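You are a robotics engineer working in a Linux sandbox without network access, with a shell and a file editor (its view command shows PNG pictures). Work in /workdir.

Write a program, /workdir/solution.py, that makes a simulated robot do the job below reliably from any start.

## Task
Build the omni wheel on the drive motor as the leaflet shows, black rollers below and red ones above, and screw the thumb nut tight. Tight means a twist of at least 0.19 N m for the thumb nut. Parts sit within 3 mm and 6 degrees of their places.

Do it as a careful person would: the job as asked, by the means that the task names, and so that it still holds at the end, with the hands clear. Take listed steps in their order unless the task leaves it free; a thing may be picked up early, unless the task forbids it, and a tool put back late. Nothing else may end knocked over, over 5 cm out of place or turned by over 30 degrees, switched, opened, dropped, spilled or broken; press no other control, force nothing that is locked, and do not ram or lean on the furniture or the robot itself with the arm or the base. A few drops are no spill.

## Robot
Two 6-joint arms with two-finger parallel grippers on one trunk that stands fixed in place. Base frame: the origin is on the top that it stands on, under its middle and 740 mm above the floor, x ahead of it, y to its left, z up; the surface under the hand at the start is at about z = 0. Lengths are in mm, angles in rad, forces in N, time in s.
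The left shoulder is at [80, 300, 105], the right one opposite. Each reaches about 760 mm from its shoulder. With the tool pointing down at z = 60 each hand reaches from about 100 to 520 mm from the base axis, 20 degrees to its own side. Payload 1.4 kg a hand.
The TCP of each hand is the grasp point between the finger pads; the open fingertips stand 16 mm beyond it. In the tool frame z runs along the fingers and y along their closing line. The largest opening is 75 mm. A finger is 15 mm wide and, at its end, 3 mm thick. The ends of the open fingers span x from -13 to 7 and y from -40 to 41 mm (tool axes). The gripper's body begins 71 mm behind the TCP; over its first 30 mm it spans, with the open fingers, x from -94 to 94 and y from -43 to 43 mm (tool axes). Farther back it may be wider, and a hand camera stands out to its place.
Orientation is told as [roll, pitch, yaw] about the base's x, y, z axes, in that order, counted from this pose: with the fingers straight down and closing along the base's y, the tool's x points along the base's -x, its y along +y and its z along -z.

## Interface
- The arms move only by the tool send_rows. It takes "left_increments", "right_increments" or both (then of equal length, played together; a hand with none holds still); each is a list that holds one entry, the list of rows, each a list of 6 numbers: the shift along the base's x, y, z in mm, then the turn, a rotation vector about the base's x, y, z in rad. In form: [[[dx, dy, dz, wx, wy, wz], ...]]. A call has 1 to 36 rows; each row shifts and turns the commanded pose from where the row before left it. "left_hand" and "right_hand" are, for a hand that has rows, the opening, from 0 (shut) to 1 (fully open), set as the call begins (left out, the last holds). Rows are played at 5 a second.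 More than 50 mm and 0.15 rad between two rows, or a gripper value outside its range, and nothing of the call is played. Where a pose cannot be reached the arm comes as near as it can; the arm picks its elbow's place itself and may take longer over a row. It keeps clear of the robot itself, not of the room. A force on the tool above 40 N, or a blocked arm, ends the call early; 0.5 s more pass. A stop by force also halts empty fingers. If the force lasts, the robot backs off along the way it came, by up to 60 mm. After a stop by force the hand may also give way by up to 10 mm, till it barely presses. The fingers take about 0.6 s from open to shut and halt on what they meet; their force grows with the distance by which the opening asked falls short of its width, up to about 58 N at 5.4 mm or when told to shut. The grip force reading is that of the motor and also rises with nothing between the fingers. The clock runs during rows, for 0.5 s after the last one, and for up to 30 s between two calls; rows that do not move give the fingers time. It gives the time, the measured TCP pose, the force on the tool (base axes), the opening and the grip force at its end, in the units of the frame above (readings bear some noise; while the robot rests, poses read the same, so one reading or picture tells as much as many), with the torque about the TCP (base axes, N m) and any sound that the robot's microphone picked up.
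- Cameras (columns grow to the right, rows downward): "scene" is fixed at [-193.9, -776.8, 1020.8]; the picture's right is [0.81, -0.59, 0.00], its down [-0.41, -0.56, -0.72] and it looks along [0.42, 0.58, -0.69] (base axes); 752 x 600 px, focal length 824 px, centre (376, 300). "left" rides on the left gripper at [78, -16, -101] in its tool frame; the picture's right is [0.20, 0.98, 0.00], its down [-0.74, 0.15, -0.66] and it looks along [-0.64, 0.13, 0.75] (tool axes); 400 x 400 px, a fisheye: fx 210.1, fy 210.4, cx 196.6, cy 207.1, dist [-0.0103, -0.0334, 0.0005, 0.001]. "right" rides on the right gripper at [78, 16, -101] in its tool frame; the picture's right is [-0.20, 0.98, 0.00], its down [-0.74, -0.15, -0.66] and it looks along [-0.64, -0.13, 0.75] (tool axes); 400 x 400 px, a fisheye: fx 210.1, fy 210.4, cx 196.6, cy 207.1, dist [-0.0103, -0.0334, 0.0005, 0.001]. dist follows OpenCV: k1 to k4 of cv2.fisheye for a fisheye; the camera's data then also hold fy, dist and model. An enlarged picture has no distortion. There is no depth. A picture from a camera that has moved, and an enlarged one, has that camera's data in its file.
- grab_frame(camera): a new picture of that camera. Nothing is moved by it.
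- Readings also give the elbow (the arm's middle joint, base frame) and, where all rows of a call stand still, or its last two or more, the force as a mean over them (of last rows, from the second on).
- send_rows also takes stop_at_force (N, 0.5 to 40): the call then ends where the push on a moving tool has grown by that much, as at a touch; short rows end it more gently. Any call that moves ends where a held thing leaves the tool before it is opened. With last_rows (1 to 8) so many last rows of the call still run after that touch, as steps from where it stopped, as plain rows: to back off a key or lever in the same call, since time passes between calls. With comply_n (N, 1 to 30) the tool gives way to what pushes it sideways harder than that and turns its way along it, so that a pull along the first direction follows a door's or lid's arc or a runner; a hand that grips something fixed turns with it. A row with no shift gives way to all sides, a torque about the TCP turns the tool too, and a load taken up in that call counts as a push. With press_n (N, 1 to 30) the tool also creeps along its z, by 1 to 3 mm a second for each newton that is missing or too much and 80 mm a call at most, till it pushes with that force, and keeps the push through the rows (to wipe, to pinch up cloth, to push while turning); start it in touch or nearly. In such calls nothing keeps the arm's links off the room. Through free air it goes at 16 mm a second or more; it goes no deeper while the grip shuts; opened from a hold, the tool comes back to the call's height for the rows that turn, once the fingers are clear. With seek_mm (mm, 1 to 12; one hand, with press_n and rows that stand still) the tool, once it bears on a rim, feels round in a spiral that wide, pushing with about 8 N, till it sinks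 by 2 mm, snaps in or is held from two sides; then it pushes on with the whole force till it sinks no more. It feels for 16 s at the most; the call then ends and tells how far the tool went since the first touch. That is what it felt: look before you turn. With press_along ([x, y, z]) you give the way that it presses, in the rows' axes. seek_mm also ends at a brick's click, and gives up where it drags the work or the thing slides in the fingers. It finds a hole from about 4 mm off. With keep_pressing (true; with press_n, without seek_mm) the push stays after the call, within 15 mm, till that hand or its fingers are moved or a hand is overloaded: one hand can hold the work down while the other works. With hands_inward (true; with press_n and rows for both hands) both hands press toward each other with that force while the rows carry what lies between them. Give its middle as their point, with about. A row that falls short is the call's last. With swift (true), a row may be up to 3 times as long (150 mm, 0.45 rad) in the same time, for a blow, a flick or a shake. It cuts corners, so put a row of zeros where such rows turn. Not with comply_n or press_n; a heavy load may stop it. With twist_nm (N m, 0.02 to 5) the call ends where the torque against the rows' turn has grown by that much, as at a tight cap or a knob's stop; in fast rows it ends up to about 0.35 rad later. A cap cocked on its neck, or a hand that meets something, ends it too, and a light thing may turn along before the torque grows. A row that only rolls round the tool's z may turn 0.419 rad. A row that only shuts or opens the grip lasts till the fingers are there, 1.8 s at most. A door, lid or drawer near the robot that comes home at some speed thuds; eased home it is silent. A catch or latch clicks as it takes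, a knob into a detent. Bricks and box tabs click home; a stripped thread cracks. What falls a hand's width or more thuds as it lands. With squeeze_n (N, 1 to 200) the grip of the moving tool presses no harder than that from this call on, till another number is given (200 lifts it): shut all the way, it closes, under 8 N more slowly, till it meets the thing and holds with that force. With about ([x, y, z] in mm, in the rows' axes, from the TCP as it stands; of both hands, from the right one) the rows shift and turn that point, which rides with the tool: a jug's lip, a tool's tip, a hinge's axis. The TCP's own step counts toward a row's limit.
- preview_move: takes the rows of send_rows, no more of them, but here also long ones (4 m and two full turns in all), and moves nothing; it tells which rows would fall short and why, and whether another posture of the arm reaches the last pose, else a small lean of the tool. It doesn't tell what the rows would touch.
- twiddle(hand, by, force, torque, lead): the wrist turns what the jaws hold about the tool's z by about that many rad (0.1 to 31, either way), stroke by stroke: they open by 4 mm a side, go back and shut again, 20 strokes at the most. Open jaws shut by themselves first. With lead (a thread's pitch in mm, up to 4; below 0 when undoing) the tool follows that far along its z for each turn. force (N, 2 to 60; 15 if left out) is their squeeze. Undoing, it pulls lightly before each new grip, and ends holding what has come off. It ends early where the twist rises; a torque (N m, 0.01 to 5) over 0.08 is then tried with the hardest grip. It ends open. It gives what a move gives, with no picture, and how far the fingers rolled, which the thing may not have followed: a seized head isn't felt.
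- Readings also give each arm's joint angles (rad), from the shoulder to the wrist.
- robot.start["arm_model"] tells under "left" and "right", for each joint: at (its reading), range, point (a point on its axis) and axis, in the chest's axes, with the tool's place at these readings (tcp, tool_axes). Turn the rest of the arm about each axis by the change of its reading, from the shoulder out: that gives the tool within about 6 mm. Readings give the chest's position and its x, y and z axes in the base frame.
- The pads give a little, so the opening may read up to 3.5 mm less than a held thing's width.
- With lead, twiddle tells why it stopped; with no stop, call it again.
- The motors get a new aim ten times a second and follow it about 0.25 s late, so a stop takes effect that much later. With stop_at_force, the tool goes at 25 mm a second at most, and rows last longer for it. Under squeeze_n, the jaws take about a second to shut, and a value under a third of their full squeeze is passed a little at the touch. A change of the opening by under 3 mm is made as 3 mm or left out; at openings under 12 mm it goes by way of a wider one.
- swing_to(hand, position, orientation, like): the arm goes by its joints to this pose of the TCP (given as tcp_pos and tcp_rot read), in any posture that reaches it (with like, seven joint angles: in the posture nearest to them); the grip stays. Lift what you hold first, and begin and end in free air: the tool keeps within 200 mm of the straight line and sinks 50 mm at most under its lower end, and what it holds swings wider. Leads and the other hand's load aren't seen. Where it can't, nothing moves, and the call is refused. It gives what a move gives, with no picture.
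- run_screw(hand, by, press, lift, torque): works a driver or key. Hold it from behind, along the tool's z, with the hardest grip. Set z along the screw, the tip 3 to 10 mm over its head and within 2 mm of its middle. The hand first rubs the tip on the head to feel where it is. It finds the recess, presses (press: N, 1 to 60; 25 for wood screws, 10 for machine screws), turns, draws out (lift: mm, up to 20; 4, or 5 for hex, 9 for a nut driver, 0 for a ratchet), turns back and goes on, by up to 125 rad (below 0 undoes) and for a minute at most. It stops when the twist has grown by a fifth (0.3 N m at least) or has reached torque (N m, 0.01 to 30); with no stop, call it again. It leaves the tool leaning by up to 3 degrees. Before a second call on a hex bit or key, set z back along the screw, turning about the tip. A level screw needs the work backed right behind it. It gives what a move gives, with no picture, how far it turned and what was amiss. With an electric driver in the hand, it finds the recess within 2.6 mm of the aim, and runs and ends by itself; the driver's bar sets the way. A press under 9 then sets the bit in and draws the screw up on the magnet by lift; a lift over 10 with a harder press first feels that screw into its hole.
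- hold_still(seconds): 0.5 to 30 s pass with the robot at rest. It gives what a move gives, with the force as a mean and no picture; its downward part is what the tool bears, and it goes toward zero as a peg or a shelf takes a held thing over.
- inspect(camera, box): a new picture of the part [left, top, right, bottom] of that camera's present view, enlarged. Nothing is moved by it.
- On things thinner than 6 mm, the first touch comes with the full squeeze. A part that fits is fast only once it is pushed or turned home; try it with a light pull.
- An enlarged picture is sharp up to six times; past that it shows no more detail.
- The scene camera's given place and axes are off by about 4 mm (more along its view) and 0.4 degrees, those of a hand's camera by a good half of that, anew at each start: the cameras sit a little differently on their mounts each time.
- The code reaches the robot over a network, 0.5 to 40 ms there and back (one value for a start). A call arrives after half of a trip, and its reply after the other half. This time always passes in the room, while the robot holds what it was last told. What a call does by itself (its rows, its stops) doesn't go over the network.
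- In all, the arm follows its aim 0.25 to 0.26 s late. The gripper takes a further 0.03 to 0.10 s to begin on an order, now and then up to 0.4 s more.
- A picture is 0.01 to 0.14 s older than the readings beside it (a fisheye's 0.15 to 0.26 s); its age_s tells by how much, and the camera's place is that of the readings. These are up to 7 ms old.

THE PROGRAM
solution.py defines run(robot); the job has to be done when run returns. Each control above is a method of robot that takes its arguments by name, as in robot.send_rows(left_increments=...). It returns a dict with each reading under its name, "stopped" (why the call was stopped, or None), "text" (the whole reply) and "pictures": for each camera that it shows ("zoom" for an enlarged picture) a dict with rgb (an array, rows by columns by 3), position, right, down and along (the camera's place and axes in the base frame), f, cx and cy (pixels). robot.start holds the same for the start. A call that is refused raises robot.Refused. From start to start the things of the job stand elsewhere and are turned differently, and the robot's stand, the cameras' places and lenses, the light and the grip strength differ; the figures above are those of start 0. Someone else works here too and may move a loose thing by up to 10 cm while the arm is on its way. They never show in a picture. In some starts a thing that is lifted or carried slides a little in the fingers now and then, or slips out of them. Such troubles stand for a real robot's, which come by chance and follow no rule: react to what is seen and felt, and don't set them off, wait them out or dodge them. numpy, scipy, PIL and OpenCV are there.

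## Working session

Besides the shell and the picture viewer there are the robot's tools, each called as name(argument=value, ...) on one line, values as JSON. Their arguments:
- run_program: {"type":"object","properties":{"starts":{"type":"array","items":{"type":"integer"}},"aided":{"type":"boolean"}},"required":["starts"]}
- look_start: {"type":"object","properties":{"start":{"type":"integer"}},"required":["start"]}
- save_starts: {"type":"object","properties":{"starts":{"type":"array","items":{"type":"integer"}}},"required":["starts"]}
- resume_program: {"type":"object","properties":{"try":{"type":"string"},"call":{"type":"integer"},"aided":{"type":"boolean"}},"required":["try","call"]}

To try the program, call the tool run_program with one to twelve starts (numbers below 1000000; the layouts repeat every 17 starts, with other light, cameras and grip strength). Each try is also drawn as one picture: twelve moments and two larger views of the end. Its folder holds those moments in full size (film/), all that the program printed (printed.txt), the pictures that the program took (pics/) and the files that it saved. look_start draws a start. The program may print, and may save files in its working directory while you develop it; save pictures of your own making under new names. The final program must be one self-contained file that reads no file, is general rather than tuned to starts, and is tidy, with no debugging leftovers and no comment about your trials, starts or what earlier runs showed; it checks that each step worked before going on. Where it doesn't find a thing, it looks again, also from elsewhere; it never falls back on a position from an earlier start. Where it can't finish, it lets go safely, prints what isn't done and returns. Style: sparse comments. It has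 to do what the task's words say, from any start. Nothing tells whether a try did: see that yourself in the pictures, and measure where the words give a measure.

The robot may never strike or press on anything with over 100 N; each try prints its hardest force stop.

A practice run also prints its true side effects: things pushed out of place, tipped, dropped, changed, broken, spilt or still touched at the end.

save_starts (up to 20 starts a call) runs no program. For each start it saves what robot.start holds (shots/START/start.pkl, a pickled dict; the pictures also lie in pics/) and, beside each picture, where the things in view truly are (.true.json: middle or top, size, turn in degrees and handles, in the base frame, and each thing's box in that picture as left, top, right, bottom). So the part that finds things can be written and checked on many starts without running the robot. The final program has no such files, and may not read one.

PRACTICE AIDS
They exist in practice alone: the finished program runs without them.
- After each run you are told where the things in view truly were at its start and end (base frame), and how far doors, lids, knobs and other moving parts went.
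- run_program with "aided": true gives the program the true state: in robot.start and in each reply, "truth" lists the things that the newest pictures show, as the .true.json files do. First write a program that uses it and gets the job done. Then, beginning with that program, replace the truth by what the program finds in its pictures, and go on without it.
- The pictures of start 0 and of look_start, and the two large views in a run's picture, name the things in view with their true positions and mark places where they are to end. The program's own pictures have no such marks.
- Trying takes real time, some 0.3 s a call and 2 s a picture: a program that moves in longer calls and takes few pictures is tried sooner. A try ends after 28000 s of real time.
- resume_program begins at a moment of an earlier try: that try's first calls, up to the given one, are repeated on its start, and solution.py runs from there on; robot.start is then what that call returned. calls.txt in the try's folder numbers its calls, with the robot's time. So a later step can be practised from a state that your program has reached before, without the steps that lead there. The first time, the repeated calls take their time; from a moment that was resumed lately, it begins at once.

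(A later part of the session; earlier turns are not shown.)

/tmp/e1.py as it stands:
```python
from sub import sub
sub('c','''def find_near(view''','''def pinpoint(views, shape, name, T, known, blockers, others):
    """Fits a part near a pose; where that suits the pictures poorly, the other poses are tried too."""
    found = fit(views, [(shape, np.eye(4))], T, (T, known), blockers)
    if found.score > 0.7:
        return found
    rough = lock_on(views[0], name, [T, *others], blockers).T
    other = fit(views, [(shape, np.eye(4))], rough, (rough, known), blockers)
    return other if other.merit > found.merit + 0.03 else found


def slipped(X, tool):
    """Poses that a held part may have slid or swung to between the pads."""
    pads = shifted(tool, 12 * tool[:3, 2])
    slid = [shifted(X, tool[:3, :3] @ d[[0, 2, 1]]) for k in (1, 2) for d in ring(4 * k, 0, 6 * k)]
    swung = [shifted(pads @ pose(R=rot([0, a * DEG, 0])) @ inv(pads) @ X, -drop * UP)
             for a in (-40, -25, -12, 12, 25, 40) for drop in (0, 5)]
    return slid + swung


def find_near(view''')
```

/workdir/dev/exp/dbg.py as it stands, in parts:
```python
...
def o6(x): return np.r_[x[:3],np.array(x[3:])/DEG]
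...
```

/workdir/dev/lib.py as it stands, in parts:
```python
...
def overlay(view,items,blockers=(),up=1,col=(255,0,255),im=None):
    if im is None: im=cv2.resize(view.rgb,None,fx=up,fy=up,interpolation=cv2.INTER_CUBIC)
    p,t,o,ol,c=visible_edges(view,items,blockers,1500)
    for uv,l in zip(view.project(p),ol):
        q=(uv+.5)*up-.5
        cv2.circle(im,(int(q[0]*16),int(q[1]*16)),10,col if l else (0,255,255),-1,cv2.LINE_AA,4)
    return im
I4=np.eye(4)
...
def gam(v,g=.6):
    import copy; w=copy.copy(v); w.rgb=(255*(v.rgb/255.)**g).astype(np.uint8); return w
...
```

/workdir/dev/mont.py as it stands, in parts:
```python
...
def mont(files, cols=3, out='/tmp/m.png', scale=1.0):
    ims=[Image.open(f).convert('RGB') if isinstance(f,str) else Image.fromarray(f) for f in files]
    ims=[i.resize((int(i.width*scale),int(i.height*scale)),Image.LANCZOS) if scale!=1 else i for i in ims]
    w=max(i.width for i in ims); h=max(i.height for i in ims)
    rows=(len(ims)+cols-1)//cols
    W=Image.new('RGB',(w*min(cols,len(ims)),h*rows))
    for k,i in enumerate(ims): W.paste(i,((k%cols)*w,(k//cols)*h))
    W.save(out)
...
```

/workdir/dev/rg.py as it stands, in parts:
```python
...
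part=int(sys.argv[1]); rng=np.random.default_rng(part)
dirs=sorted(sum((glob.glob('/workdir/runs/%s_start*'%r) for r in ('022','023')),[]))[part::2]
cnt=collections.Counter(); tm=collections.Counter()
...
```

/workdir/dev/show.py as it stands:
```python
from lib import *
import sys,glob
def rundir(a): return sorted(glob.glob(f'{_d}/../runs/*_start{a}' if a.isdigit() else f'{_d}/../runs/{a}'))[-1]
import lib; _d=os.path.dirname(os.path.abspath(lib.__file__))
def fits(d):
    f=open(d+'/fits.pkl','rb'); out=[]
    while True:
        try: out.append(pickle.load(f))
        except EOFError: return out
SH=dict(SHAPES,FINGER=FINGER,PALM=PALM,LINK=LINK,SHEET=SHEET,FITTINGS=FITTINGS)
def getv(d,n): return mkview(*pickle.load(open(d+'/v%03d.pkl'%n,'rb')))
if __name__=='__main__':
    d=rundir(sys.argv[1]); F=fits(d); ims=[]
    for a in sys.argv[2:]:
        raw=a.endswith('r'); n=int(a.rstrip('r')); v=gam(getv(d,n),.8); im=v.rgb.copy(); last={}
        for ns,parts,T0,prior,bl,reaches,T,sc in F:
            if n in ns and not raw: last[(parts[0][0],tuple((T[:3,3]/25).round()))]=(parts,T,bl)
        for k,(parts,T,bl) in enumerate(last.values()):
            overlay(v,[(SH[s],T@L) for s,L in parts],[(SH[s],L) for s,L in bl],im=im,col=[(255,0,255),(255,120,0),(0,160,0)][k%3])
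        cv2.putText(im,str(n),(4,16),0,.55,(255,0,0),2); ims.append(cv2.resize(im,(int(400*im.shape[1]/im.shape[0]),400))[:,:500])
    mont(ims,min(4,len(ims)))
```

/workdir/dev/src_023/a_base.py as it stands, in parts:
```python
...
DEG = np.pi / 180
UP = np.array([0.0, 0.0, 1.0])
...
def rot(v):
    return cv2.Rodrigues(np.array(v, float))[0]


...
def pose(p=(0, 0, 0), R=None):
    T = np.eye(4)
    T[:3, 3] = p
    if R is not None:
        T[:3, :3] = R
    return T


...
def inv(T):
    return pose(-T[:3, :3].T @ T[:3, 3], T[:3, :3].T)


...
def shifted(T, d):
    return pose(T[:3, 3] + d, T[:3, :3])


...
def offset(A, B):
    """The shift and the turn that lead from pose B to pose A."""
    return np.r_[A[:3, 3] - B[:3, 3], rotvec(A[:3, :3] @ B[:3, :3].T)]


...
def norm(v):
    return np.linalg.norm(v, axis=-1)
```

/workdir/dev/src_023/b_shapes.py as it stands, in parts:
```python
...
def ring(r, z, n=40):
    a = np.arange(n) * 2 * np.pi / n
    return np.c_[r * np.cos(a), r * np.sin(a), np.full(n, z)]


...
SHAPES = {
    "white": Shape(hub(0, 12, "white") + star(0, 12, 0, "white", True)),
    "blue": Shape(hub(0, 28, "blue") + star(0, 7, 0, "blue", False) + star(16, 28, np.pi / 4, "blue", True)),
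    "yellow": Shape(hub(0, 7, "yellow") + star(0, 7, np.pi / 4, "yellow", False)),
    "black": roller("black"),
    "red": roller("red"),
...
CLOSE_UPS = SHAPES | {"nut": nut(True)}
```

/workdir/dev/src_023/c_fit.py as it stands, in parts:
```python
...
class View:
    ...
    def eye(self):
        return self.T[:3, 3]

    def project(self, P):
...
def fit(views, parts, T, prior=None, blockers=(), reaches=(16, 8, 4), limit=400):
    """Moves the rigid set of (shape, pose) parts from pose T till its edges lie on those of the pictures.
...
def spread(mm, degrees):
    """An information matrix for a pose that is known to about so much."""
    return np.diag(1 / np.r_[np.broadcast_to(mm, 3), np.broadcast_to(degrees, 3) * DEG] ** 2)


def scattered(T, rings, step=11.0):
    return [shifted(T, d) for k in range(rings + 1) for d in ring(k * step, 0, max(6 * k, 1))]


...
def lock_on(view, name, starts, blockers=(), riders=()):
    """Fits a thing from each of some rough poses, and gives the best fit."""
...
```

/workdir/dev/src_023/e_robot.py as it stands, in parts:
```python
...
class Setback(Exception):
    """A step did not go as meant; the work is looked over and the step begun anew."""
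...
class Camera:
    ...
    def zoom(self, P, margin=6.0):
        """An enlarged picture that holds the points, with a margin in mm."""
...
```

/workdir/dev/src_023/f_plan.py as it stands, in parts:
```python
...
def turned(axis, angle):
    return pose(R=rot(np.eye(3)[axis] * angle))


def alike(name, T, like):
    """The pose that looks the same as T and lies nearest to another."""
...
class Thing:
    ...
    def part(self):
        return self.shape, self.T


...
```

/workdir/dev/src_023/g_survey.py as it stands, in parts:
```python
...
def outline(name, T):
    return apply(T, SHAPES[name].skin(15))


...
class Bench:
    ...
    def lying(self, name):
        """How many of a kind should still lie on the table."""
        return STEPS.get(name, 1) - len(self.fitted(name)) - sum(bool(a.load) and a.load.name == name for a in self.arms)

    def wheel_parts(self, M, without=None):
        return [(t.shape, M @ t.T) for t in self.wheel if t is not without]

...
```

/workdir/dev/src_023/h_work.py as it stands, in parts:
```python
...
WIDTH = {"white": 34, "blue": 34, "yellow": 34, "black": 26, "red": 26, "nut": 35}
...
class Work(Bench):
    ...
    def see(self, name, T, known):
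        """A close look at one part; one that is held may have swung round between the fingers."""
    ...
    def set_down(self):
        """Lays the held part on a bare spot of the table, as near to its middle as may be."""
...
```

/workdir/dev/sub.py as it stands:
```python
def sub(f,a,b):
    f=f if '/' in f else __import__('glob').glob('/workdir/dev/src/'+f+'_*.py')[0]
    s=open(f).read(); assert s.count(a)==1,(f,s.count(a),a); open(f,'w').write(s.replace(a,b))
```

```bash
cd /workdir/dev; PYTHONPATH=. python3 /tmp/e1.py; export OMP_NUM_THREADS=1 OPENBLAS_NUM_THREADS=1; (timeout 560 python3 rg.py 0 > /tmp/rg0.txt 2>&1 &  timeout 560 python3 rg.py 1 > /tmp/rg1.txt 2>&1; wait); cat /tmp/rg0.txt /tmp/rg1.txt
```

```text
022_start100 see black [122] 0.53->0.81 [ 0.   2.3 -0.1 -3.8  0.2 -2.2]
022_start100 seeH black [124] 0.45->0.80 [-0.4  0.5  0.9 -4.4  0.3 -1.8]
022_start100 see black [144] 0.54->0.81 [-0.1  0.7  0.3 -3.5  0.2 -1.2]
022_start70 see nut [253] 0.52->0.59 [-1.7  1.8 -1.5 -3.2 -3.4  0.2]
022_start70 see nut [255] 0.51->0.66 [ 5.2 -1.9 -0.  -1.9 -2.5  0.1]
022_start84 locate nut [320, 321] 0.64->0.68 [ 1.2  0.7 -0.9 -0.  -1.7 -0. ]
023_start101 sight black [92, 93] 0.44->0.79 [-0.1 -0.3 -1.   4.3 -2.3  0.2]
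023_start101 seeH black [94] 0.48->0.84 [ 0.1  0.  -1.1  4.4 -2.3  0.3]
023_start101 sight black [97, 98] 0.54->0.81 [ 0.3 -0.1 -1.1  4.3 -2.5  0.7]
023_start101 locate nut [295, 296] 0.70->0.73 [-1.1  0.8  1.1  0.2  0.4  0. ]
023_start103 locate nut [278, 279] 0.70->0.73 [-0.8 -0.3  0.8 -0.4  0.6  0.1]
023_start105 seeH black [174] 0.35->0.74 [ 0.7  2.7  1.3 -0.9 -0.2 -0.4]
023_start105 locate nut [354, 355] 0.62->0.66 [-0.5 -1.2  1.2 -0.   1.7  0.1]
023_start105 locate nut [368, 369] 0.65->0.70 [-0.2 -1.1  1.   0.4  1.1  0.1]
023_start107 locate nut [310, 311] 0.67->0.70 [-0.3 -0.9  0.6  0.1  0.4  0. ]
023_start111 see black [71] 0.14->0.71 [ 1.1 -4.1 -0.7  0.   0.   0.5]
023_start111 sight red [159, 160] 0.16->0.76 [ 3.   2.1 -6.8 -0.2  0.1  0. ]
023_start111 sight nut [272, 273] 0.56->0.65 [-1.3 -0.4  0.8  0.5  1.8 -0.1]
see 0.35s {'white': [47, 20, 5, 0], 'black': [251, 52, 18, 3], 'blue': [46, 0, 0, 0], 'red': [204, 26, 7, 0], 'yellow': [45, 1, 0, 0], 'nut': [63, 40, 12, 2]}
seeH 0.63s {'white': [15, 10, 3, 0], 'black': [50, 4, 3, 3], 'blue': [12, 0, 0, 0], 'red': [50, 2, 0, 0], 'yellow': [12, 0, 0, 0], 'nut': [12, 11, 2, 0]}
sight 0.94s {'white': [87, 55, 16, 0], 'black': [301, 16, 6, 2], 'blue': [96, 6, 2, 0], 'red': [309, 21, 6, 1], 'yellow': [72, 1, 1, 0], 'nut': [58, 26, 8, 1]}
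locate 0.58s {'white': [12, 4, 2, 0], 'black': [48, 0, 0, 0], 'blue': [12, 0, 0, 0], 'red': [48, 0, 0, 0], 'yellow': [12, 0, 0, 0], 'nut': [262, 98, 28, 6]}
022_start66 seeH nut [262] 0.67->0.66 [ 0.8 -0.1 -0.1 -0.  -0.5  0. ]
022_start72 seeH nut [260] 0.12->0.61 [-0.1 -0.5 -5.  -3.3 -0.  -0. ]
022_start72 locate nut [280, 281] 0.70->0.74 [ 0.1 -1.1  0.7 -1.2  0.9  0.1]
022_start77 see black [75] 0.19->0.75 [ 0.8 -3.2  0.5  0.2  0.1 -0.1]
022_start77 see black [94] 0.16->0.79 [-0.2 -2.   1.4 -0.2 -0.1  0.9]
022_start77 see red [159] 0.19->0.78 [-0.1 -2.4  2.3 -0.4 -0.2  0.1]
022_start83 see black [76] 0.05->0.71 [-5.3 -3.5 -0.1 -0.9  0.  -0.5]
022_start83 see black [144] 0.14->0.74 [-2.1  2.7  0.2 -0.6  0.1  0.9]
022_start83 seeH black [150] 0.19->0.80 [ 3.  -0.9  0.  -1.7 -0.1 -2.2]
022_start83 see black [225] 0.22->0.67 [-1.3  3.9  1.6 -0.1  0.  -0.1]
022_start83 see black [247] 0.61->0.83 [-0.   1.4 -0.3 -4.3  0.2 -1.6]
022_start83 see black [249] 0.48->0.78 [-0.   3.8 -0.5 -5.5  0.2 -2.8]
022_start83 see black [250] 0.51->0.79 [-0.1  2.6  0.1 -5.3  0.2 -2.3]
022_start83 sight black [253, 254] 0.32->0.79 [ 2.9 -1.8  0.3  4.8  5.7 -0.8]
022_start83 see nut [407] 0.52->0.66 [-1.5  0.3  0.5 -0.8 -0.1 -0.1]
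022_start95 see nut [307] 0.43->0.63 [ 3.8  0.4 -1.4  0.6  3.3 -0.1]
022_start95 see nut [308] 0.35->0.73 [-1.4 -1.6  1.5 -1.8 -3.4  0.1]
022_start95 see nut [311] 0.49->0.63 [-6.2  5.1 -0.1  1.9  3.9 -0.2]
022_start95 sight nut [316, 317] 0.70->0.54 [-0.4 -0.8  0.2 -0.1  0.3 -0. ]
022_start95 sight nut [332, 333] 0.69->0.57 [-0.4 -1.2  0.3  0.4 -0.3  0. ]
022_start95 sight nut [340, 341] 0.69->0.56 [-0.4 -1.4  0.5  1.2 -0.1  0.1]
022_start95 sight nut [397, 398] 0.34->0.52 [-0.   1.4 -1.9 -0.7  1.7  0. ]
022_start95 sight nut [402, 403] 0.61->0.56 [-1.  -2.2 -0.1 -3.5  0.9 -0.1]
023_start108 seeH nut [288] 0.68->0.66 [ 0.1 -0.9 -0.2 -0.5  0.1 -0. ]
023_start110 locate nut [297, 298] 0.63->0.67 [-0.2 -0.6  0.6  0.8  0.4 -0. ]
023_start112 sight black [106, 107] 0.56->0.78 [-4.4 -0.4  0.6  1.1 -2.9 -2.4]
023_start112 sight black [109, 110] 0.54->0.78 [-4.7 -0.4  0.6  1.2 -3.5 -2.4]
023_start112 sight black [128, 129] 0.56->0.60 [  1.2   0.9  -3.7   3.6 -14.3  -2.7]
023_start112 sight black [224, 225] 0.53->0.79 [-1.4 -0.7 -0.6  1.1 -4.3  1.1]
023_start112 sight black [228, 229] 0.60->0.70 [-0.3 -0.3 -1.8  2.  -7.6  0.6]
023_start112 sight black [654, 655] 0.50->0.53 [11.   4.4 -1.8 -0.6  2.6 -0.3]
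see 0.41s {'white': [61, 35, 12, 0], 'black': [213, 49, 23, 8], 'blue': [40, 3, 0, 0], 'red': [182, 10, 1, 1], 'yellow': [45, 0, 0, 0], 'nut': [51, 22, 7, 4]}
seeH 0.62s {'white': [13, 8, 3, 0], 'black': [51, 8, 2, 1], 'blue': [11, 0, 0, 0], 'red': [45, 2, 1, 0], 'yellow': [11, 0, 0, 0], 'nut': [15, 14, 4, 3]}
sight 0.87s {'white': [83, 49, 14, 0], 'black': [558, 288, 25, 7], 'blue': [79, 7, 1, 0], 'red': [260, 9, 3, 0], 'yellow': [73, 0, 0, 0], 'nut': [99, 36, 14, 5]}
locate 0.62s {'white': [12, 4, 2, 0], 'black': [46, 0, 0, 0], 'blue': [11, 0, 0, 0], 'red': [44, 0, 0, 0], 'yellow': [11, 0, 0, 0], 'nut': [255, 44, 14, 2]}
```

```bash
cd /workdir/dev; cat > /tmp/t2.py <<'EOF'
from show import *
d=rundir('023_start112'); ims=[]
for ns,parts,T0,prior,bl,reaches,T,sc in fits(d):
    if tuple(reaches)==(10,5,3) and ns[0] in (106,128,228,654) and len(parts)==1:
        views=[getv(d,n) for n in ns]; B=[(SH[s],L) for s,L in bl]; tool=bl[2][1]; name='black'
        X=T0
        for k in range(3):
            f=pinpoint(views,SHAPES[name],name,X,prior[1],B,slipped(X,tool)); X=alike(name,f.T,X)
            print(ns,k,'%.2f'%f.score,o6(offset(inv(tool)@X,inv(tool)@T0)))
        v=gam(views[0],.6); ims.append(overlay(v,[(SHAPES[name],T)],B)); ims.append(overlay(v,[(SHAPES[name],X)],B))
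mont([cv2.resize(i,(400,400)) for i in ims],4)
EOF
PYTHONPATH=. python3 /tmp/t2.py
```

```text
Traceback (most recent call last):
  File "/tmp/t2.py", line 1, in <module>
    from show import *
  File "/workdir/dev/show.py", line 1, in <module>
    from lib import *
  File "/workdir/dev/lib.py", line 4, in <module>
    exec(compile(open(_f).read(),_f,'exec'))
    ~~~~^^^^^^^^^^^^^^^^^^^^^^^^^^^^^^^^^^^^
  File "/workdir/dev/src/a_base.py", line 7, in <module>
    import cv2
ModuleNotFoundError: No module named 'cv2'
```

View /tmp/m.png

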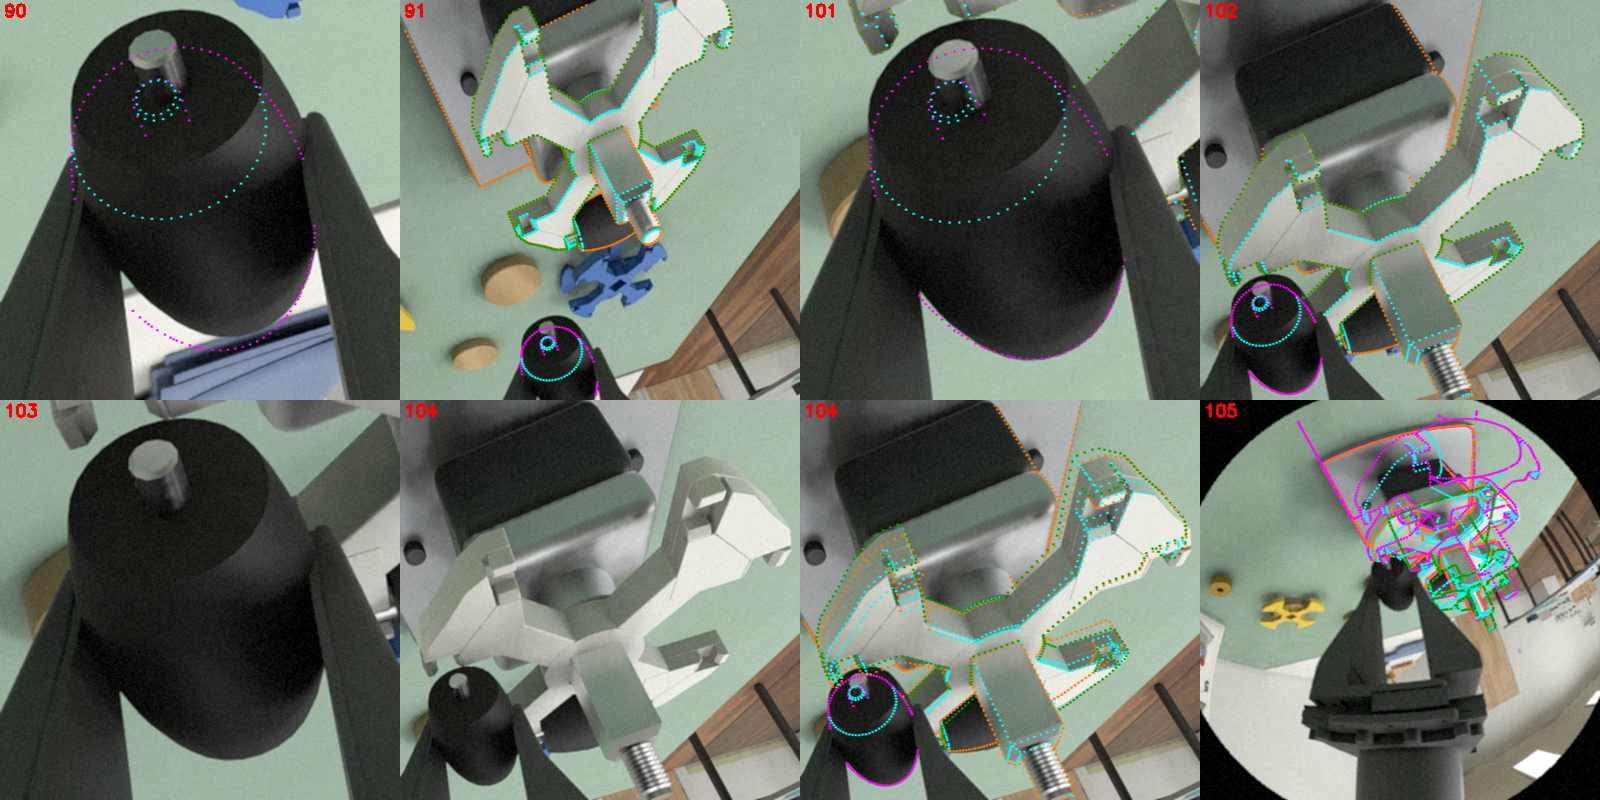

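```bash
cd /workdir/dev; cp /tmp/t2.py t2.py; python3 t2.py
```

```text
[106, 107] 0 0.78 [ 3.2   0.76 -2.12  0.55 -4.15  1.43]
[106, 107] 1 0.78 [ 3.15  0.75 -2.05  0.55 -4.2   1.45]
[106, 107] 2 0.77 [ 3.15  0.75 -2.05  0.55 -4.2   1.45]
[128, 129] 0 0.60 [  0.05  -0.46   4.35  -1.11 -14.76  -0.13]
[128, 129] 1 0.60 [ -0.21  -0.49   4.98  -1.21 -16.21  -0.13]
[128, 129] 2 0.59 [ -0.59  -0.55   5.62  -1.32 -17.16  -0.29]
[228, 229] 0 0.70 [ 0.35 -0.81  2.3  -0.75 -7.68 -2.35]
[228, 229] 1 0.74 [ 0.6  -0.74  1.72 -0.73 -6.65 -2.24]
[228, 229] 2 0.80 [ 1.16 -0.57  0.59 -0.67 -4.96 -2.  ]
[654, 655] 0 0.53 [-8.15 -1.23  8.2   0.31  2.46  1.14]
[654, 655] 1 0.52 [-7.69 -1.15  7.62  0.1   2.82  0.84]
[654, 655] 2 0.51 [-7.51 -1.12  7.39  0.11  2.94  0.88]
```

View /tmp/m.png

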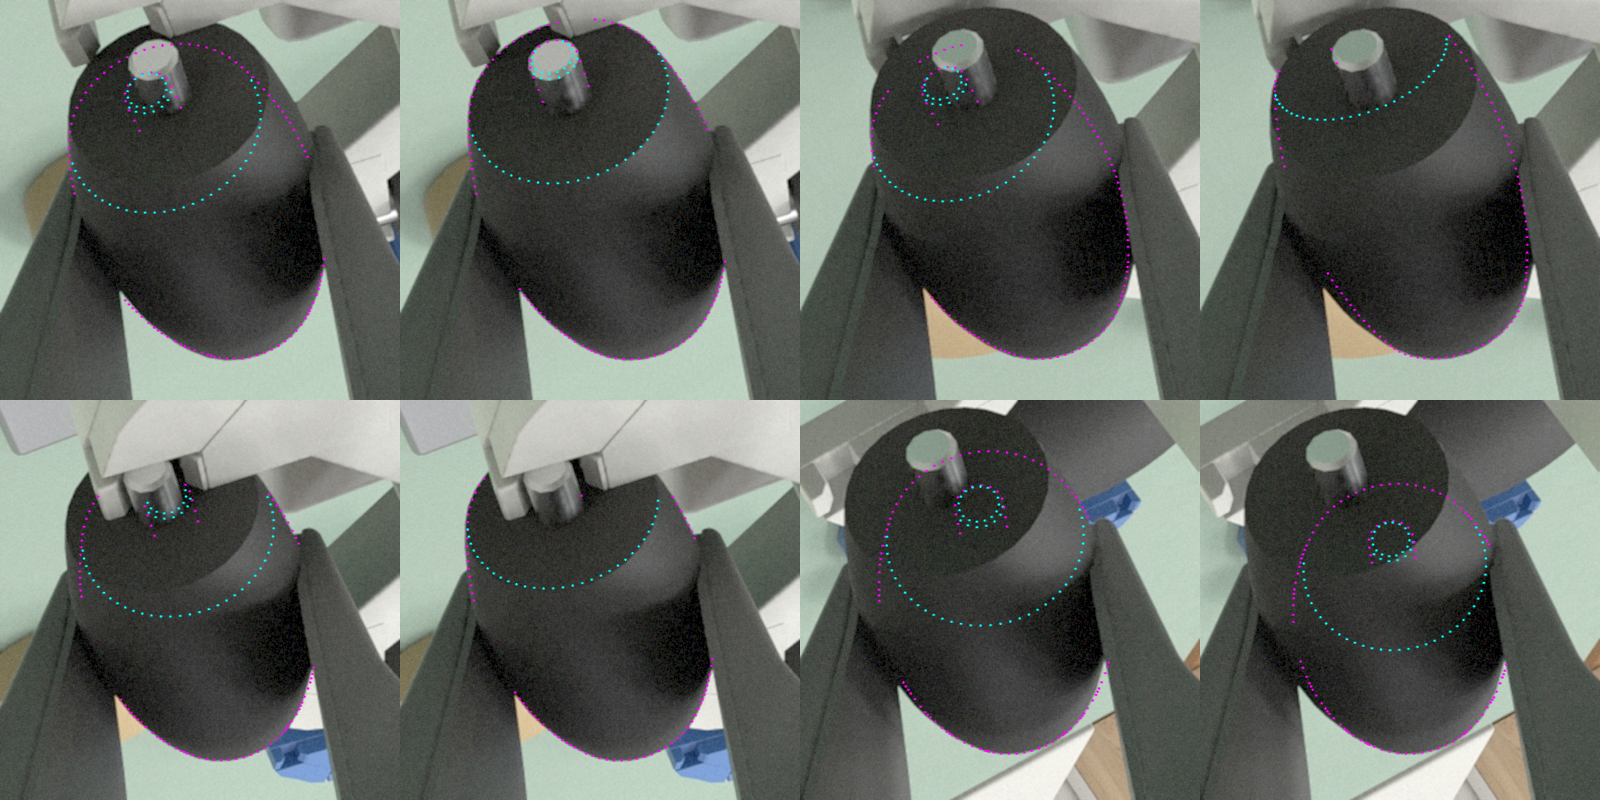

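```bash
cd /workdir/dev; cat > t2.py <<'EOF'
from show import *
d=rundir('023_start112'); ims=[]
good=None
for ns,parts,T0,prior,bl,reaches,T,sc in fits(d):
    if tuple(reaches)==(10,5,3) and ns[0] in (106,128,228,654) and len(parts)==1:
        views=[getv(d,n) for n in ns]; B=[(SH[s],L) for s,L in bl]; tool=bl[2][1]; name='black'
        P=[(SHAPES[name],I4)]
        if ns[0] in (106,228):
            X=T0
            for k in range(3): X=alike(name,pinpoint(views,SHAPES[name],name,X,prior[1],B,slipped(X,tool)).T,X)
            good=inv(tool)@X; print(ns,'good',good[:3,3],good[:3,0])
        else:
            X=tool@good
            for k in range(3):
                f=fit(views,P,X,(X,spread(2,3)),B); X=f.T; print(ns,'from good','%.2f'%f.score,f.count,o6(offset(inv(tool)@X,inv(tool)@T0)))
            view=views[0]; here=T0[:3,3]
            wide = np.clip(9 * norm(view.project(here + view.T[:3, 0]) - view.project(here)), 4, 24)
            reaches = np.geomspace(wide, 3, 3).round().astype(int); known=spread([15,15,12],[8,8,20])
            print(wide,norm(view.project(here + view.T[:3, 0]) - view.project(here)))
            for S in [tool@good,T0]+slipped(T0,tool):
                f=fit([view],P,S,(S,known),B,reaches,150)
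                print('   ',o6(offset(inv(tool)@S,inv(tool)@X)).round(0),'%.2f'%f.merit,f.count,o6(offset(inv(tool)@alike(name,f.T,X),inv(tool)@X)).round(0))
EOF
python3 t2.py
```

```text
[106, 107] good [-1.07 -0.39 13.41] [-0.93  0.    0.36]
[128, 129] from good 0.80 311 [ 8.01  1.91 -8.58  1.48 -0.01  3.42]
[128, 129] from good 0.79 312 [ 8.02  1.91 -8.6   1.43 -0.    3.44]
[128, 129] from good 0.79 310 [ 8.02  1.91 -8.59  1.4  -0.01  3.46]
24.0 8.076519555875564
    [-1.  0.  0.  0. -0.  0.] 0.81 155 [ 0.  0. -0. -0.  0. -0.]
    [-8. -2.  9. -1.  0. -3.] 0.54 162 [-8. -2.  9. -1.  0. -4.]
    [-4. -2.  9. -1.  0. -3.] 0.50 148 [-1. -0.  5. -0.  2. -1.]
    [-6. -2. 12. -1.  0. -3.] 0.53 148 [-2. -1.  8. -0.  5. -1.]
    [-10.  -2.  12.  -1.   0.  -3.] 0.47 161 [-10.  -3.  11.  -1.  -1.  -3.]
    [-12.  -2.   9.  -1.   0.  -3.] 0.54 169 [-12.  -2.  11.  -1.   5.  -4.]
    [-10.  -2.   5.  -1.   0.  -3.] 0.52 170 [-12.  -2.  11.  -2.   5.  -4.]
    [-6. -2.  5. -1.  0. -3.] 0.55 164 [-9. -2. 10. -2. -0. -4.]
    [-0. -2.  9. -1.  0. -3.] 0.47 118 [-3. -2. 13. -1. -2. -3.]
    [-1. -2. 13. -1.  0. -3.] 0.47 114 [-4. -2. 16. -1. -2. -3.]
    [-4. -2. 16. -1.  0. -3.] 0.49 117 [-4. -2. 16. -1. -1. -3.]
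    [-8. -2. 17. -1.  0. -3.] 0.51 141 [-4. -1. 11. -1.  4. -2.]
    [-12.  -2.  16.  -1.   0.  -3.] 0.48 168 [-15.  -3.  18.  -2.  -3.  -4.]
    [-15.  -2.  13.  -1.   0.  -3.] 0.50 170 [-14.  -3.  14.  -0.   4.  -1.]
    [-16.  -2.   9.  -1.   0.  -3.] 0.52 164 [-19.  -3.  19.  -1.   7.  -3.]
    [-15.  -2.   5.  -1.   0.  -3.] 0.36 143 [-14.  -3.   4.  -0.   2.  -0.]
    [-12.  -2.   2.  -1.   0.  -3.] 0.37 144 [-13.  -3.   3.  -0.  -0.  -1.]
    [-8. -2.  1. -1.  0. -3.] 0.38 165 [-10.  -3.   6.  -1.   4.  -2.]
    [-4. -2.  2. -1.  0. -3.] 0.54 164 [-9. -2.  9. -2.  0. -4.]
    [-1. -2.  5. -1.  0. -3.] 0.41 139 [-6. -1. 10. -2. -4. -5.]
    [-12.  -2.   1.  -0. -40.  -4.] 0.41 98 [-11.  -1.  -2.  -2. -42.  -6.]
    [-10.  -3.   5.  -0. -40.  -4.] 0.42 99 [ -8.  -4.   3.  -0. -38.  -0.]
    [-11.  -2.   4.  -1. -25.  -4.] 0.42 126 [-11.  -3.   1.   0. -28.   1.]
    [ -9.  -3.   8.  -1. -25.  -4.] 0.36 115 [ -9.  -4.   9.  -0. -24.  -1.]
    [-10.  -2.   7.  -1. -12.  -4.] 0.48 163 [-13.  -3.  16.  -1.  -5.  -3.]
    [ -8.  -3.  11.  -1. -12.  -4.] 0.57 131 [ -8.  -3.  13.  -2. -13.  -4.]
    [-6. -2. 10. -2. 12. -3.] 0.47 158 [-5. -2. 10. -1. 13. -3.]
    [-4. -3. 15. -2. 12. -3.] 0.46 143 [-7. -2. 18. -3. 12. -7.]
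    [-3. -2. 11. -2. 25. -3.] 0.48 143 [-2. -1. 11. -2. 26. -6.]
    [-1. -3. 16. -2. 25. -3.] 0.48 134 [-6. -2. 22. -3. 24. -7.]
    [ 0. -2. 12. -3. 40. -3.] 0.44 139 [-2. -2. 14. -2. 39. -4.]
    [ 2. -3. 16. -3. 40. -3.] 0.49 116 [-3. -3. 22. -2. 36. -4.]
[228, 229] good [-1.21 -0.67 12.91] [-0.94 -0.    0.34]
[654, 655] from good 0.77 288 [ 6.76 -0.46 -4.85 -1.9  -6.69 -5.74]
[654, 655] from good 0.76 292 [ 6.77 -0.46 -4.86 -1.65 -6.66 -5.87]
[654, 655] from good 0.76 292 [ 6.75 -0.46 -4.84 -1.33 -6.64 -6.01]
24.0 8.188920631599018
    [-1. -0. -0. -1. -1.  0.] 0.79 166 [ 0.  0. -0.  0.  0.  0.]
    [-7.  0.  5.  1.  7.  6.] 0.52 155 [-7.  0.  5.  2.  7.  6.]
    [-3.  0.  5.  1.  7.  6.] 0.45 160 [-4. -1.  6.  3.  6.  9.]
    [-5.  0.  8.  1.  7.  6.] 0.46 160 [-8. -1. 13.  3.  6.  8.]
    [-9.  0.  8.  1.  7.  6.] 0.55 155 [-8.  0.  7.  2.  6.  6.]
    [-11.   0.   5.   1.   7.   6.] 0.51 152 [-11.  -0.   9.   2.  10.   6.]
    [-9.  0.  1.  1.  7.  6.] 0.51 145 [-9.  0.  5.  2. 12.  6.]
    [-5.  0.  1.  1.  7.  6.] 0.55 153 [-6.  0.  4.  2.  7.  5.]
    [1. 0. 5. 1. 7. 6.] 0.41 168 [-3. -2. 11.  3.  2.  8.]
    [0. 0. 9. 1. 7. 6.] 0.44 164 [-4. -1. 15.  3.  3.  7.]
    [-3.  0. 12.  1.  7.  6.] 0.40 182 [-8. -2. 19.  3.  3.  7.]
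    [-7.  0. 13.  1.  7.  6.] 0.36 176 [-8. -1. 15.  3.  8.  7.]
    [-11.   0.  12.   1.   7.   6.] 0.51 165 [-10.   0.  10.   3.   5.   7.]
    [-14.   0.   9.   1.   7.   6.] 0.56 158 [-14.  -1.  12.   2.  10.   6.]
    [-15.   0.   5.   1.   7.   6.] 0.37 142 [-11.   4.   2.  -1.  10.  -2.]
    [-14.   0.   1.   1.   7.   6.] 0.39 140 [-12.   3.  -1.   0.   7.   1.]
    [-11.   0.  -2.   1.   7.   6.] 0.36 149 [-10.   2.  -3.   1.   8.   2.]
    [-7.  0. -3.  1.  7.  6.] 0.34 152 [-7.  1. -3.  2.  6.  5.]
    [-3.  0. -2.  1.  7.  6.] 0.53 157 [-5.  1.  2.  2.  8.  4.]
    [0. 0. 1. 1. 7. 6.] 0.43 159 [-2. -1.  3.  3.  7.  8.]
    [ -9.   0.  -1.  -1. -33.   6.] 0.39 109 [-10.   0.   0.   2. -37.   4.]
    [ -6.  -2.   2.  -1. -33.   6.] 0.39 127 [ -7.  -3.   3.   3. -34.   8.]
    [ -9.   0.   1.  -0. -18.   6.] 0.34 124 [-10.   1.   1.   2. -20.   4.]
    [ -6.  -2.   5.  -0. -18.   6.] 0.41 166 [ -8.  -2.  12.   2. -15.   5.]
    [-8.  0.  3.  1. -5.  6.] 0.50 166 [-11.  -0.  11.   2.   1.   6.]
    [-5. -2.  7.  1. -5.  6.] 0.44 167 [-3. -1.  5.  1. -3.  2.]
    [-5.  0.  6.  2. 19.  6.] 0.50 139 [-4.  1.  4.  2. 19.  6.]
    [-3. -2. 10.  2. 19.  6.] 0.44 155 [-1. -1.  8.  2. 20.  6.]
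    [-4.  0.  7.  3. 32.  6.] 0.45 139 [-5.  0.  8.  2. 32.  6.]
    [-1. -2. 11.  3. 32.  6.] 0.43 156 [ 2. -2.  7.  3. 31.  7.]
    [-1.  0.  8.  3. 47.  5.] 0.45 139 [-2. -0.  8.  3. 46.  8.]
    [ 2. -2. 12.  3. 47.  5.] 0.40 151 [ 4. -2.  9.  3. 49.  8.]
```

```bash
cd /workdir/dev; cat > t2.py <<'EOF'
from show import *
S=collections.defaultdict(list)
for d in sorted(sum((glob.glob('/workdir/runs/%s_start*'%r) for r in ('021','022','023')),[])):
    for ns,parts,T0,prior,bl,reaches,T,sc in fits(d):
        name=parts[0][0]
        if len(parts)!=1 or name not in ('white','nut','blue','yellow') or prior is None or len(bl)<3 or bl[0][0]!='FINGER' or bl[2][0]!='PALM': continue
        if tuple(reaches) not in ((16,8,4),(10,5,3)) or not np.allclose(prior[0],T0): continue
        gap=norm(bl[0][1][:3,3]-bl[1][1][:3,3]); held=gap<WIDTH[name]+3
        kind='sight' if tuple(reaches)==(10,5,3) else ('see' if len(ns)==1 else 'locate')+'H'*int(held)
        S[name,kind].append((round(sc,2),os.path.basename(d)[2:].replace('_start','/'),ns[0]))
for k,v in sorted(S.items()): print(k,len(v),'med',np.median([x[0] for x in v]),' '.join('%.2f(%s:%d)'%x for x in sorted(v)[:7]))
EOF
python3 t2.py
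```

```text
('blue', 'locate') 35 med 0.84 0.77(2/95:165) 0.78(1/56:151) 0.78(1/61:157) 0.78(2/84:148) 0.79(2/78:159) 0.81(1/59:177) 0.81(2/100:187)
('blue', 'see') 131 med 0.83 0.64(1/61:126) 0.64(1/61:129) 0.65(1/61:127) 0.65(1/61:128) 0.67(2/95:144) 0.69(2/95:142) 0.69(2/95:143)
('blue', 'seeH') 36 med 0.81 0.29(1/61:148) 0.60(1/61:130) 0.70(2/78:141) 0.72(2/95:145) 0.75(2/84:128) 0.76(1/56:131) 0.76(1/66:178)
('blue', 'sight') 290 med 0.81 0.25(1/61:146) 0.59(1/61:132) 0.59(1/61:140) 0.59(1/61:142) 0.59(1/61:144) 0.60(1/61:136) 0.60(1/61:138)
('nut', 'locate') 764 med 0.73 0.58(1/55:337) 0.59(3/110:267) 0.60(3/107:288) 0.61(1/55:376) 0.61(1/56:299) 0.61(2/84:287) 0.62(1/55:374)
('nut', 'see') 179 med 0.7 0.00(1/60:271) 0.26(2/70:252) 0.31(3/103:247) 0.32(3/101:276) 0.35(2/95:308) 0.40(2/70:257) 0.43(2/95:307)
('nut', 'seeH') 38 med 0.67 0.12(2/72:260) 0.23(2/95:396) 0.36(2/95:399) 0.60(2/78:266) 0.64(2/95:312) 0.64(3/101:281) 0.64(3/107:265)
('nut', 'sight') 233 med 0.73 0.12(2/72:258) 0.22(2/95:394) 0.34(2/95:397) 0.56(3/110:256) 0.56(3/111:272) 0.59(3/110:246) 0.60(3/105:321)
('white', 'locate') 36 med 0.73 0.58(2/78:39) 0.58(2/95:51) 0.61(3/112:59) 0.63(3/103:30) 0.65(1/61:43) 0.68(2/84:38) 0.69(1/57:48)
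('white', 'see') 158 med 0.7 0.50(2/78:16) 0.51(2/78:14) 0.51(2/78:15) 0.51(2/78:17) 0.53(2/95:21) 0.53(2/95:22) 0.53(2/95:23)
('white', 'seeH') 41 med 0.66 0.28(2/95:25) 0.46(2/78:31) 0.47(2/78:28) 0.47(2/78:34) 0.48(2/78:18) 0.51(2/95:33) 0.55(1/61:19)
('white', 'sight') 262 med 0.68 0.42(2/78:26) 0.43(2/78:29) 0.43(2/78:32) 0.46(2/78:24) 0.46(2/78:35) 0.46(2/78:37) 0.48(2/78:20)
('yellow', 'locate') 34 med 0.84 0.74(2/84:260) 0.76(2/78:260) 0.78(3/111:261) 0.79(1/55:312) 0.79(3/105:311) 0.80(3/103:237) 0.81(1/56:262)
('yellow', 'see') 148 med 0.86 0.55(1/61:285) 0.56(1/61:287) 0.57(1/61:284) 0.57(1/61:286) 0.58(1/61:283) 0.69(2/78:242) 0.70(2/78:243)
('yellow', 'seeH') 43 med 0.81 0.27(1/61:434) 0.27(1/61:452) 0.28(1/61:340) 0.28(1/61:384) 0.28(1/61:474) 0.29(1/61:364) 0.29(1/61:406)
('yellow', 'sight') 295 med 0.83 0.31(1/61:382) 0.32(1/61:472) 0.33(1/61:362) 0.33(1/61:404) 0.34(1/61:306) 0.34(1/61:338) 0.36(1/61:432)
```

```bash
cd /workdir/dev; cp src_023/c_fit.py src/c_fit.py; cat > e1.py <<'EOF'
from sub import sub
sub('c','''def find_near(view''','''def pinpoint(views, name, T, known, blockers, others):
    """Fits a part near a pose; where that suits the pictures poorly, the other poses are tried too."""
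    parts = [(CLOSE_UPS[name], np.eye(4))]
    found = fit(views, parts, T, (T, known), blockers)
    if found.score > 0.7:
        return found
    rough = lock_on(views[0], name, others, blockers).T
    other = fit(views, parts, rough, (rough, known), blockers)
    return other if other.merit > found.merit + 0.03 else found


def slipped(X, tool):
    """Poses that a held part may have slid or swung to between the pads."""
    pads = shifted(tool, 12 * tool[:3, 2])
    slid = [shifted(X, tool[:3, :3] @ d[[0, 2, 1]]) for k in range(3) for d in ring(4 * k, 0, max(6 * k, 1))]
    swung = [shifted(pads @ pose(R=rot([0, a * DEG, 0])) @ inv(pads) @ X, -drop * UP)
             for a in (-40, -25, -12, 12, 25, 40) for drop in (0, 5)]
    return slid + swung


def find_near(view''')
sub('h','''    def see(self, name, T, known):
        """A close look at one part; one that is held may have swung round between the fingers."""
        arm = self.arm
        view = arm.camera.zoom(outline(name, T), 8)
        blockers = arm.parts() + (self.wheel_parts(self.seen) if norm((T - self.seen)[:2, 3]) < 65 else [])
        found = fit([view], [(SHAPES[name], np.eye(4))], T, (T, known), blockers)
        if found.score < 0.45:
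            pads = shifted(arm.T, 12 * arm.T[:3, 2])
            swung = [shifted(pads @ turned(1, a * DEG) @ inv(pads) @ T, -drop * UP)
                     for a in (-40, -25, -12, 12, 25, 40) for drop in (0, 5) if arm.load]
            found = lock_on(view, name, scattered(T, 2, 5) + swung, blockers)
        if found.merit < 0.4:
            raise Setback("the " + name + " is out of sight")
        return alike(name, found.T, T)
''','''    def see(self, name, T, known, views=None):
        """A close look at one part, held or lying."""
        arm = self.arm
        blockers = arm.parts() + (self.wheel_parts(self.seen) if norm((T - self.seen)[:2, 3]) < 65 else [])
        others = slipped(T, arm.T) + slipped(arm.T @ self.meant, arm.T) if arm.load else scattered(T, 2, 5)
        found = pinpoint(views or [arm.camera.zoom(outline(name, T), 8)], name, T, known, blockers, others)
        if found.merit < (0.33 if name == "white" else 0.4):
            raise Setback("the " + name + " is out of sight")
        return alike(name, found.T, T)
''')
sub('h','''        blockers = arm.parts() + self.wheel_parts(self.seen)
        found = fit(views, [(CLOSE_UPS[load.name], np.eye(4))], X, (X, spread(2, 3)), blockers, (10, 5, 3))
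        now = alike(load.name, found.T, X) if found.score > 0.45 else self.see(load.name, X, spread(5, 8))
''','''        now = self.see(load.name, X, spread(2, 3), views)
''')
sub('h','''        arm.load = Thing(name, inv(arm.T) @ X)
''','''        arm.load, self.meant = Thing(name, inv(arm.T) @ X), inv(tool)
''')
sub('h','''        self.seen = np.eye(4)
''','''        self.seen, self.meant = np.eye(4), np.eye(4)
''')
sub('h','''    self.seen is the motor's pose as that camera sees it, so it shares the errors of the hand's readings.
''','''    self.seen is the motor's pose as that camera sees it, so it shares the errors of the hand's readings.
    self.meant is the pose in the hand at which the held part was meant to be gripped.
''')
sub('h','''        if found.score < 0.45:
            starts = [X @''','''        if found.score < (0.45 if part.name in ("white", "nut") else 0.65):
            starts = [X @''')
sub('h','''        if not self.arm.load:
            plan = max(''','''        if self.arm.load and self.failures in (2, 5, 8):
            self.set_down()
        if not self.arm.load:
            plan = max(''')
sub('z','''            if work.arm.load and work.failures > 2:
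                work.set_down()
''','')
EOF
python3 e1.py
cat > t2.py <<'EOF'
from show import *
# nut lying: plain or detailed model?
for d in sorted(sum((glob.glob('/workdir/runs/%s_start*'%r) for r in ('022','023')),[])):
    out=[]
    for ns,parts,T0,prior,bl,reaches,T,sc in fits(d):
        name=parts[0][0]
        if len(parts)!=1 or name!='nut' or prior is None or len(bl)<3 or bl[0][0]!='FINGER' or len(ns)!=1 or tuple(reaches)!=(16,8,4): continue
        if norm(bl[0][1][:3,3]-bl[1][1][:3,3])<38: continue
        views=[getv(d,n) for n in ns]; B=[(SH[s],L) for s,L in bl]
        f=pinpoint(views,'nut',T0,prior[1],B,scattered(T0,2,5))
        out.append('%.2f>%.2f %s'%(sc,f.score,(f.T-T)[:3,3].round(1)))
    print(d[-3:],*out[-3:])
EOF
python3 t2.py
```

```text
100 0.69>0.66 [-0.8  0.   0.5] 0.71>0.65 [-1.   0.   0.6] 0.70>0.65 [-0.8  0.   0.5]
t66 0.68>0.64 [-0.6  0.   0.3] 0.72>0.67 [-0.8  0.   0.4] 0.71>0.66 [-0.8  0.   0.4]
t68 0.73>0.63 [-0.3  0.   0.4] 0.75>0.62 [-0.3 -0.   0.4] 0.75>0.65 [-0.3  0.   0.4]
t69 0.67>0.62 [-0.   0.2  0.5] 0.71>0.64 [-0.1  0.2  0.5] 0.70>0.64 [-0.1  0.3  0.5]
t70 0.72>0.54 [ 0.5 -0.5 -0.6] 0.66>0.52 [ 0.1 -0.   0.3] 0.66>0.53 [ 0.  -0.   0.3]
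t72 0.67>0.54 [ 0.  -0.1  0.3] 0.68>0.57 [-0.6 -0.3  0.7] 0.66>0.56 [-0.5 -0.3  0.6]
t75 0.73>0.60 [ 0.6  0.3 -0.3] 0.69>0.60 [ 0.  -0.   0.3] 0.71>0.62 [-0.2 -0.2  0.5]
t77 0.72>0.64 [ 0.  -0.1  0.3] 0.75>0.64 [-0.2  0.2  0.4] 0.76>0.65 [-0.2  0.2  0.4]
t78 0.64>0.53 [ 0.5  0.1 -0. ] 0.67>0.62 [0.2 0.1 0.1] 0.69>0.59 [ 1.  -0.  -0.1]
t83 0.71>0.66 [-1.   0.1  0.5] 0.71>0.66 [-1.1  0.1  0.5] 0.74>0.67 [-1.   0.1  0.5]
t84 0.65>0.58 [-0.2 -0.4  0.5] 0.68>0.60 [-0.4 -0.6  0.5] 0.68>0.59 [-0.4 -0.7  0.6]
t95 0.62>0.56 [ 0.8 -0.  -0.1] 0.47>0.59 [-3.3  1.1  1. ] 0.49>0.46 [-4.5  1.5  1.1]
101 0.71>0.65 [-0.4 -0.6  0.5] 0.73>0.65 [-0.3 -0.6  0.4] 0.72>0.63 [-0.3 -0.4  0.3]
102 0.72>0.62 [ 0.  -0.1  0.2] 0.72>0.65 [-0.4  0.5  0.5] 0.71>0.65 [-0.3  0.3  0.4]
103 0.71>0.65 [-0.   0.1  0.4] 0.68>0.59 [0.1 0.1 0.4] 0.69>0.63 [-0.   0.2  0.5]
104 0.66>0.62 [-0.1 -0.4  0.4] 0.65>0.60 [-0.1 -0.1  0.2] 0.67>0.58 [-0.1 -0.3  0.3]
105 0.66>0.61 [-0.7  0.1  0.6] 0.68>0.61 [-0.5  0.1  0.5] 0.67>0.61 [-0.5  0.1  0.5]
106 0.52>0.60 [-1.3 -1.2  1.3] 0.71>0.61 [-0.   0.   0.2] 0.72>0.61 [0.1 0.1 0.2]
107 0.65>0.58 [-0.7 -0.2  0.7] 0.66>0.59 [-0.8 -0.2  0.6] 0.68>0.62 [-0.8 -0.2  0.7]
108 0.71>0.65 [-0.  -0.1  0.2] 0.74>0.66 [-0.1 -0.   0.2] 0.75>0.65 [-0.1 -0.   0.2]
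109 0.69>0.56 [ 0.6  0.2 -0.4] 0.67>0.55 [0.1 0.1 0.2] 0.72>0.63 [-0.1 -0.1  0.4]
110 0.73>0.55 [ 0.6  0.  -0.3] 0.71>0.55 [0.3 0.  0.1] 0.69>0.54 [-0.3  0.   0.5]
111 0.71>0.62 [-0.1  0.7  0.7] 0.74>0.63 [-0.1  0.7  0.6] 0.72>0.62 [-0.2  0.9  0.7]
112
```

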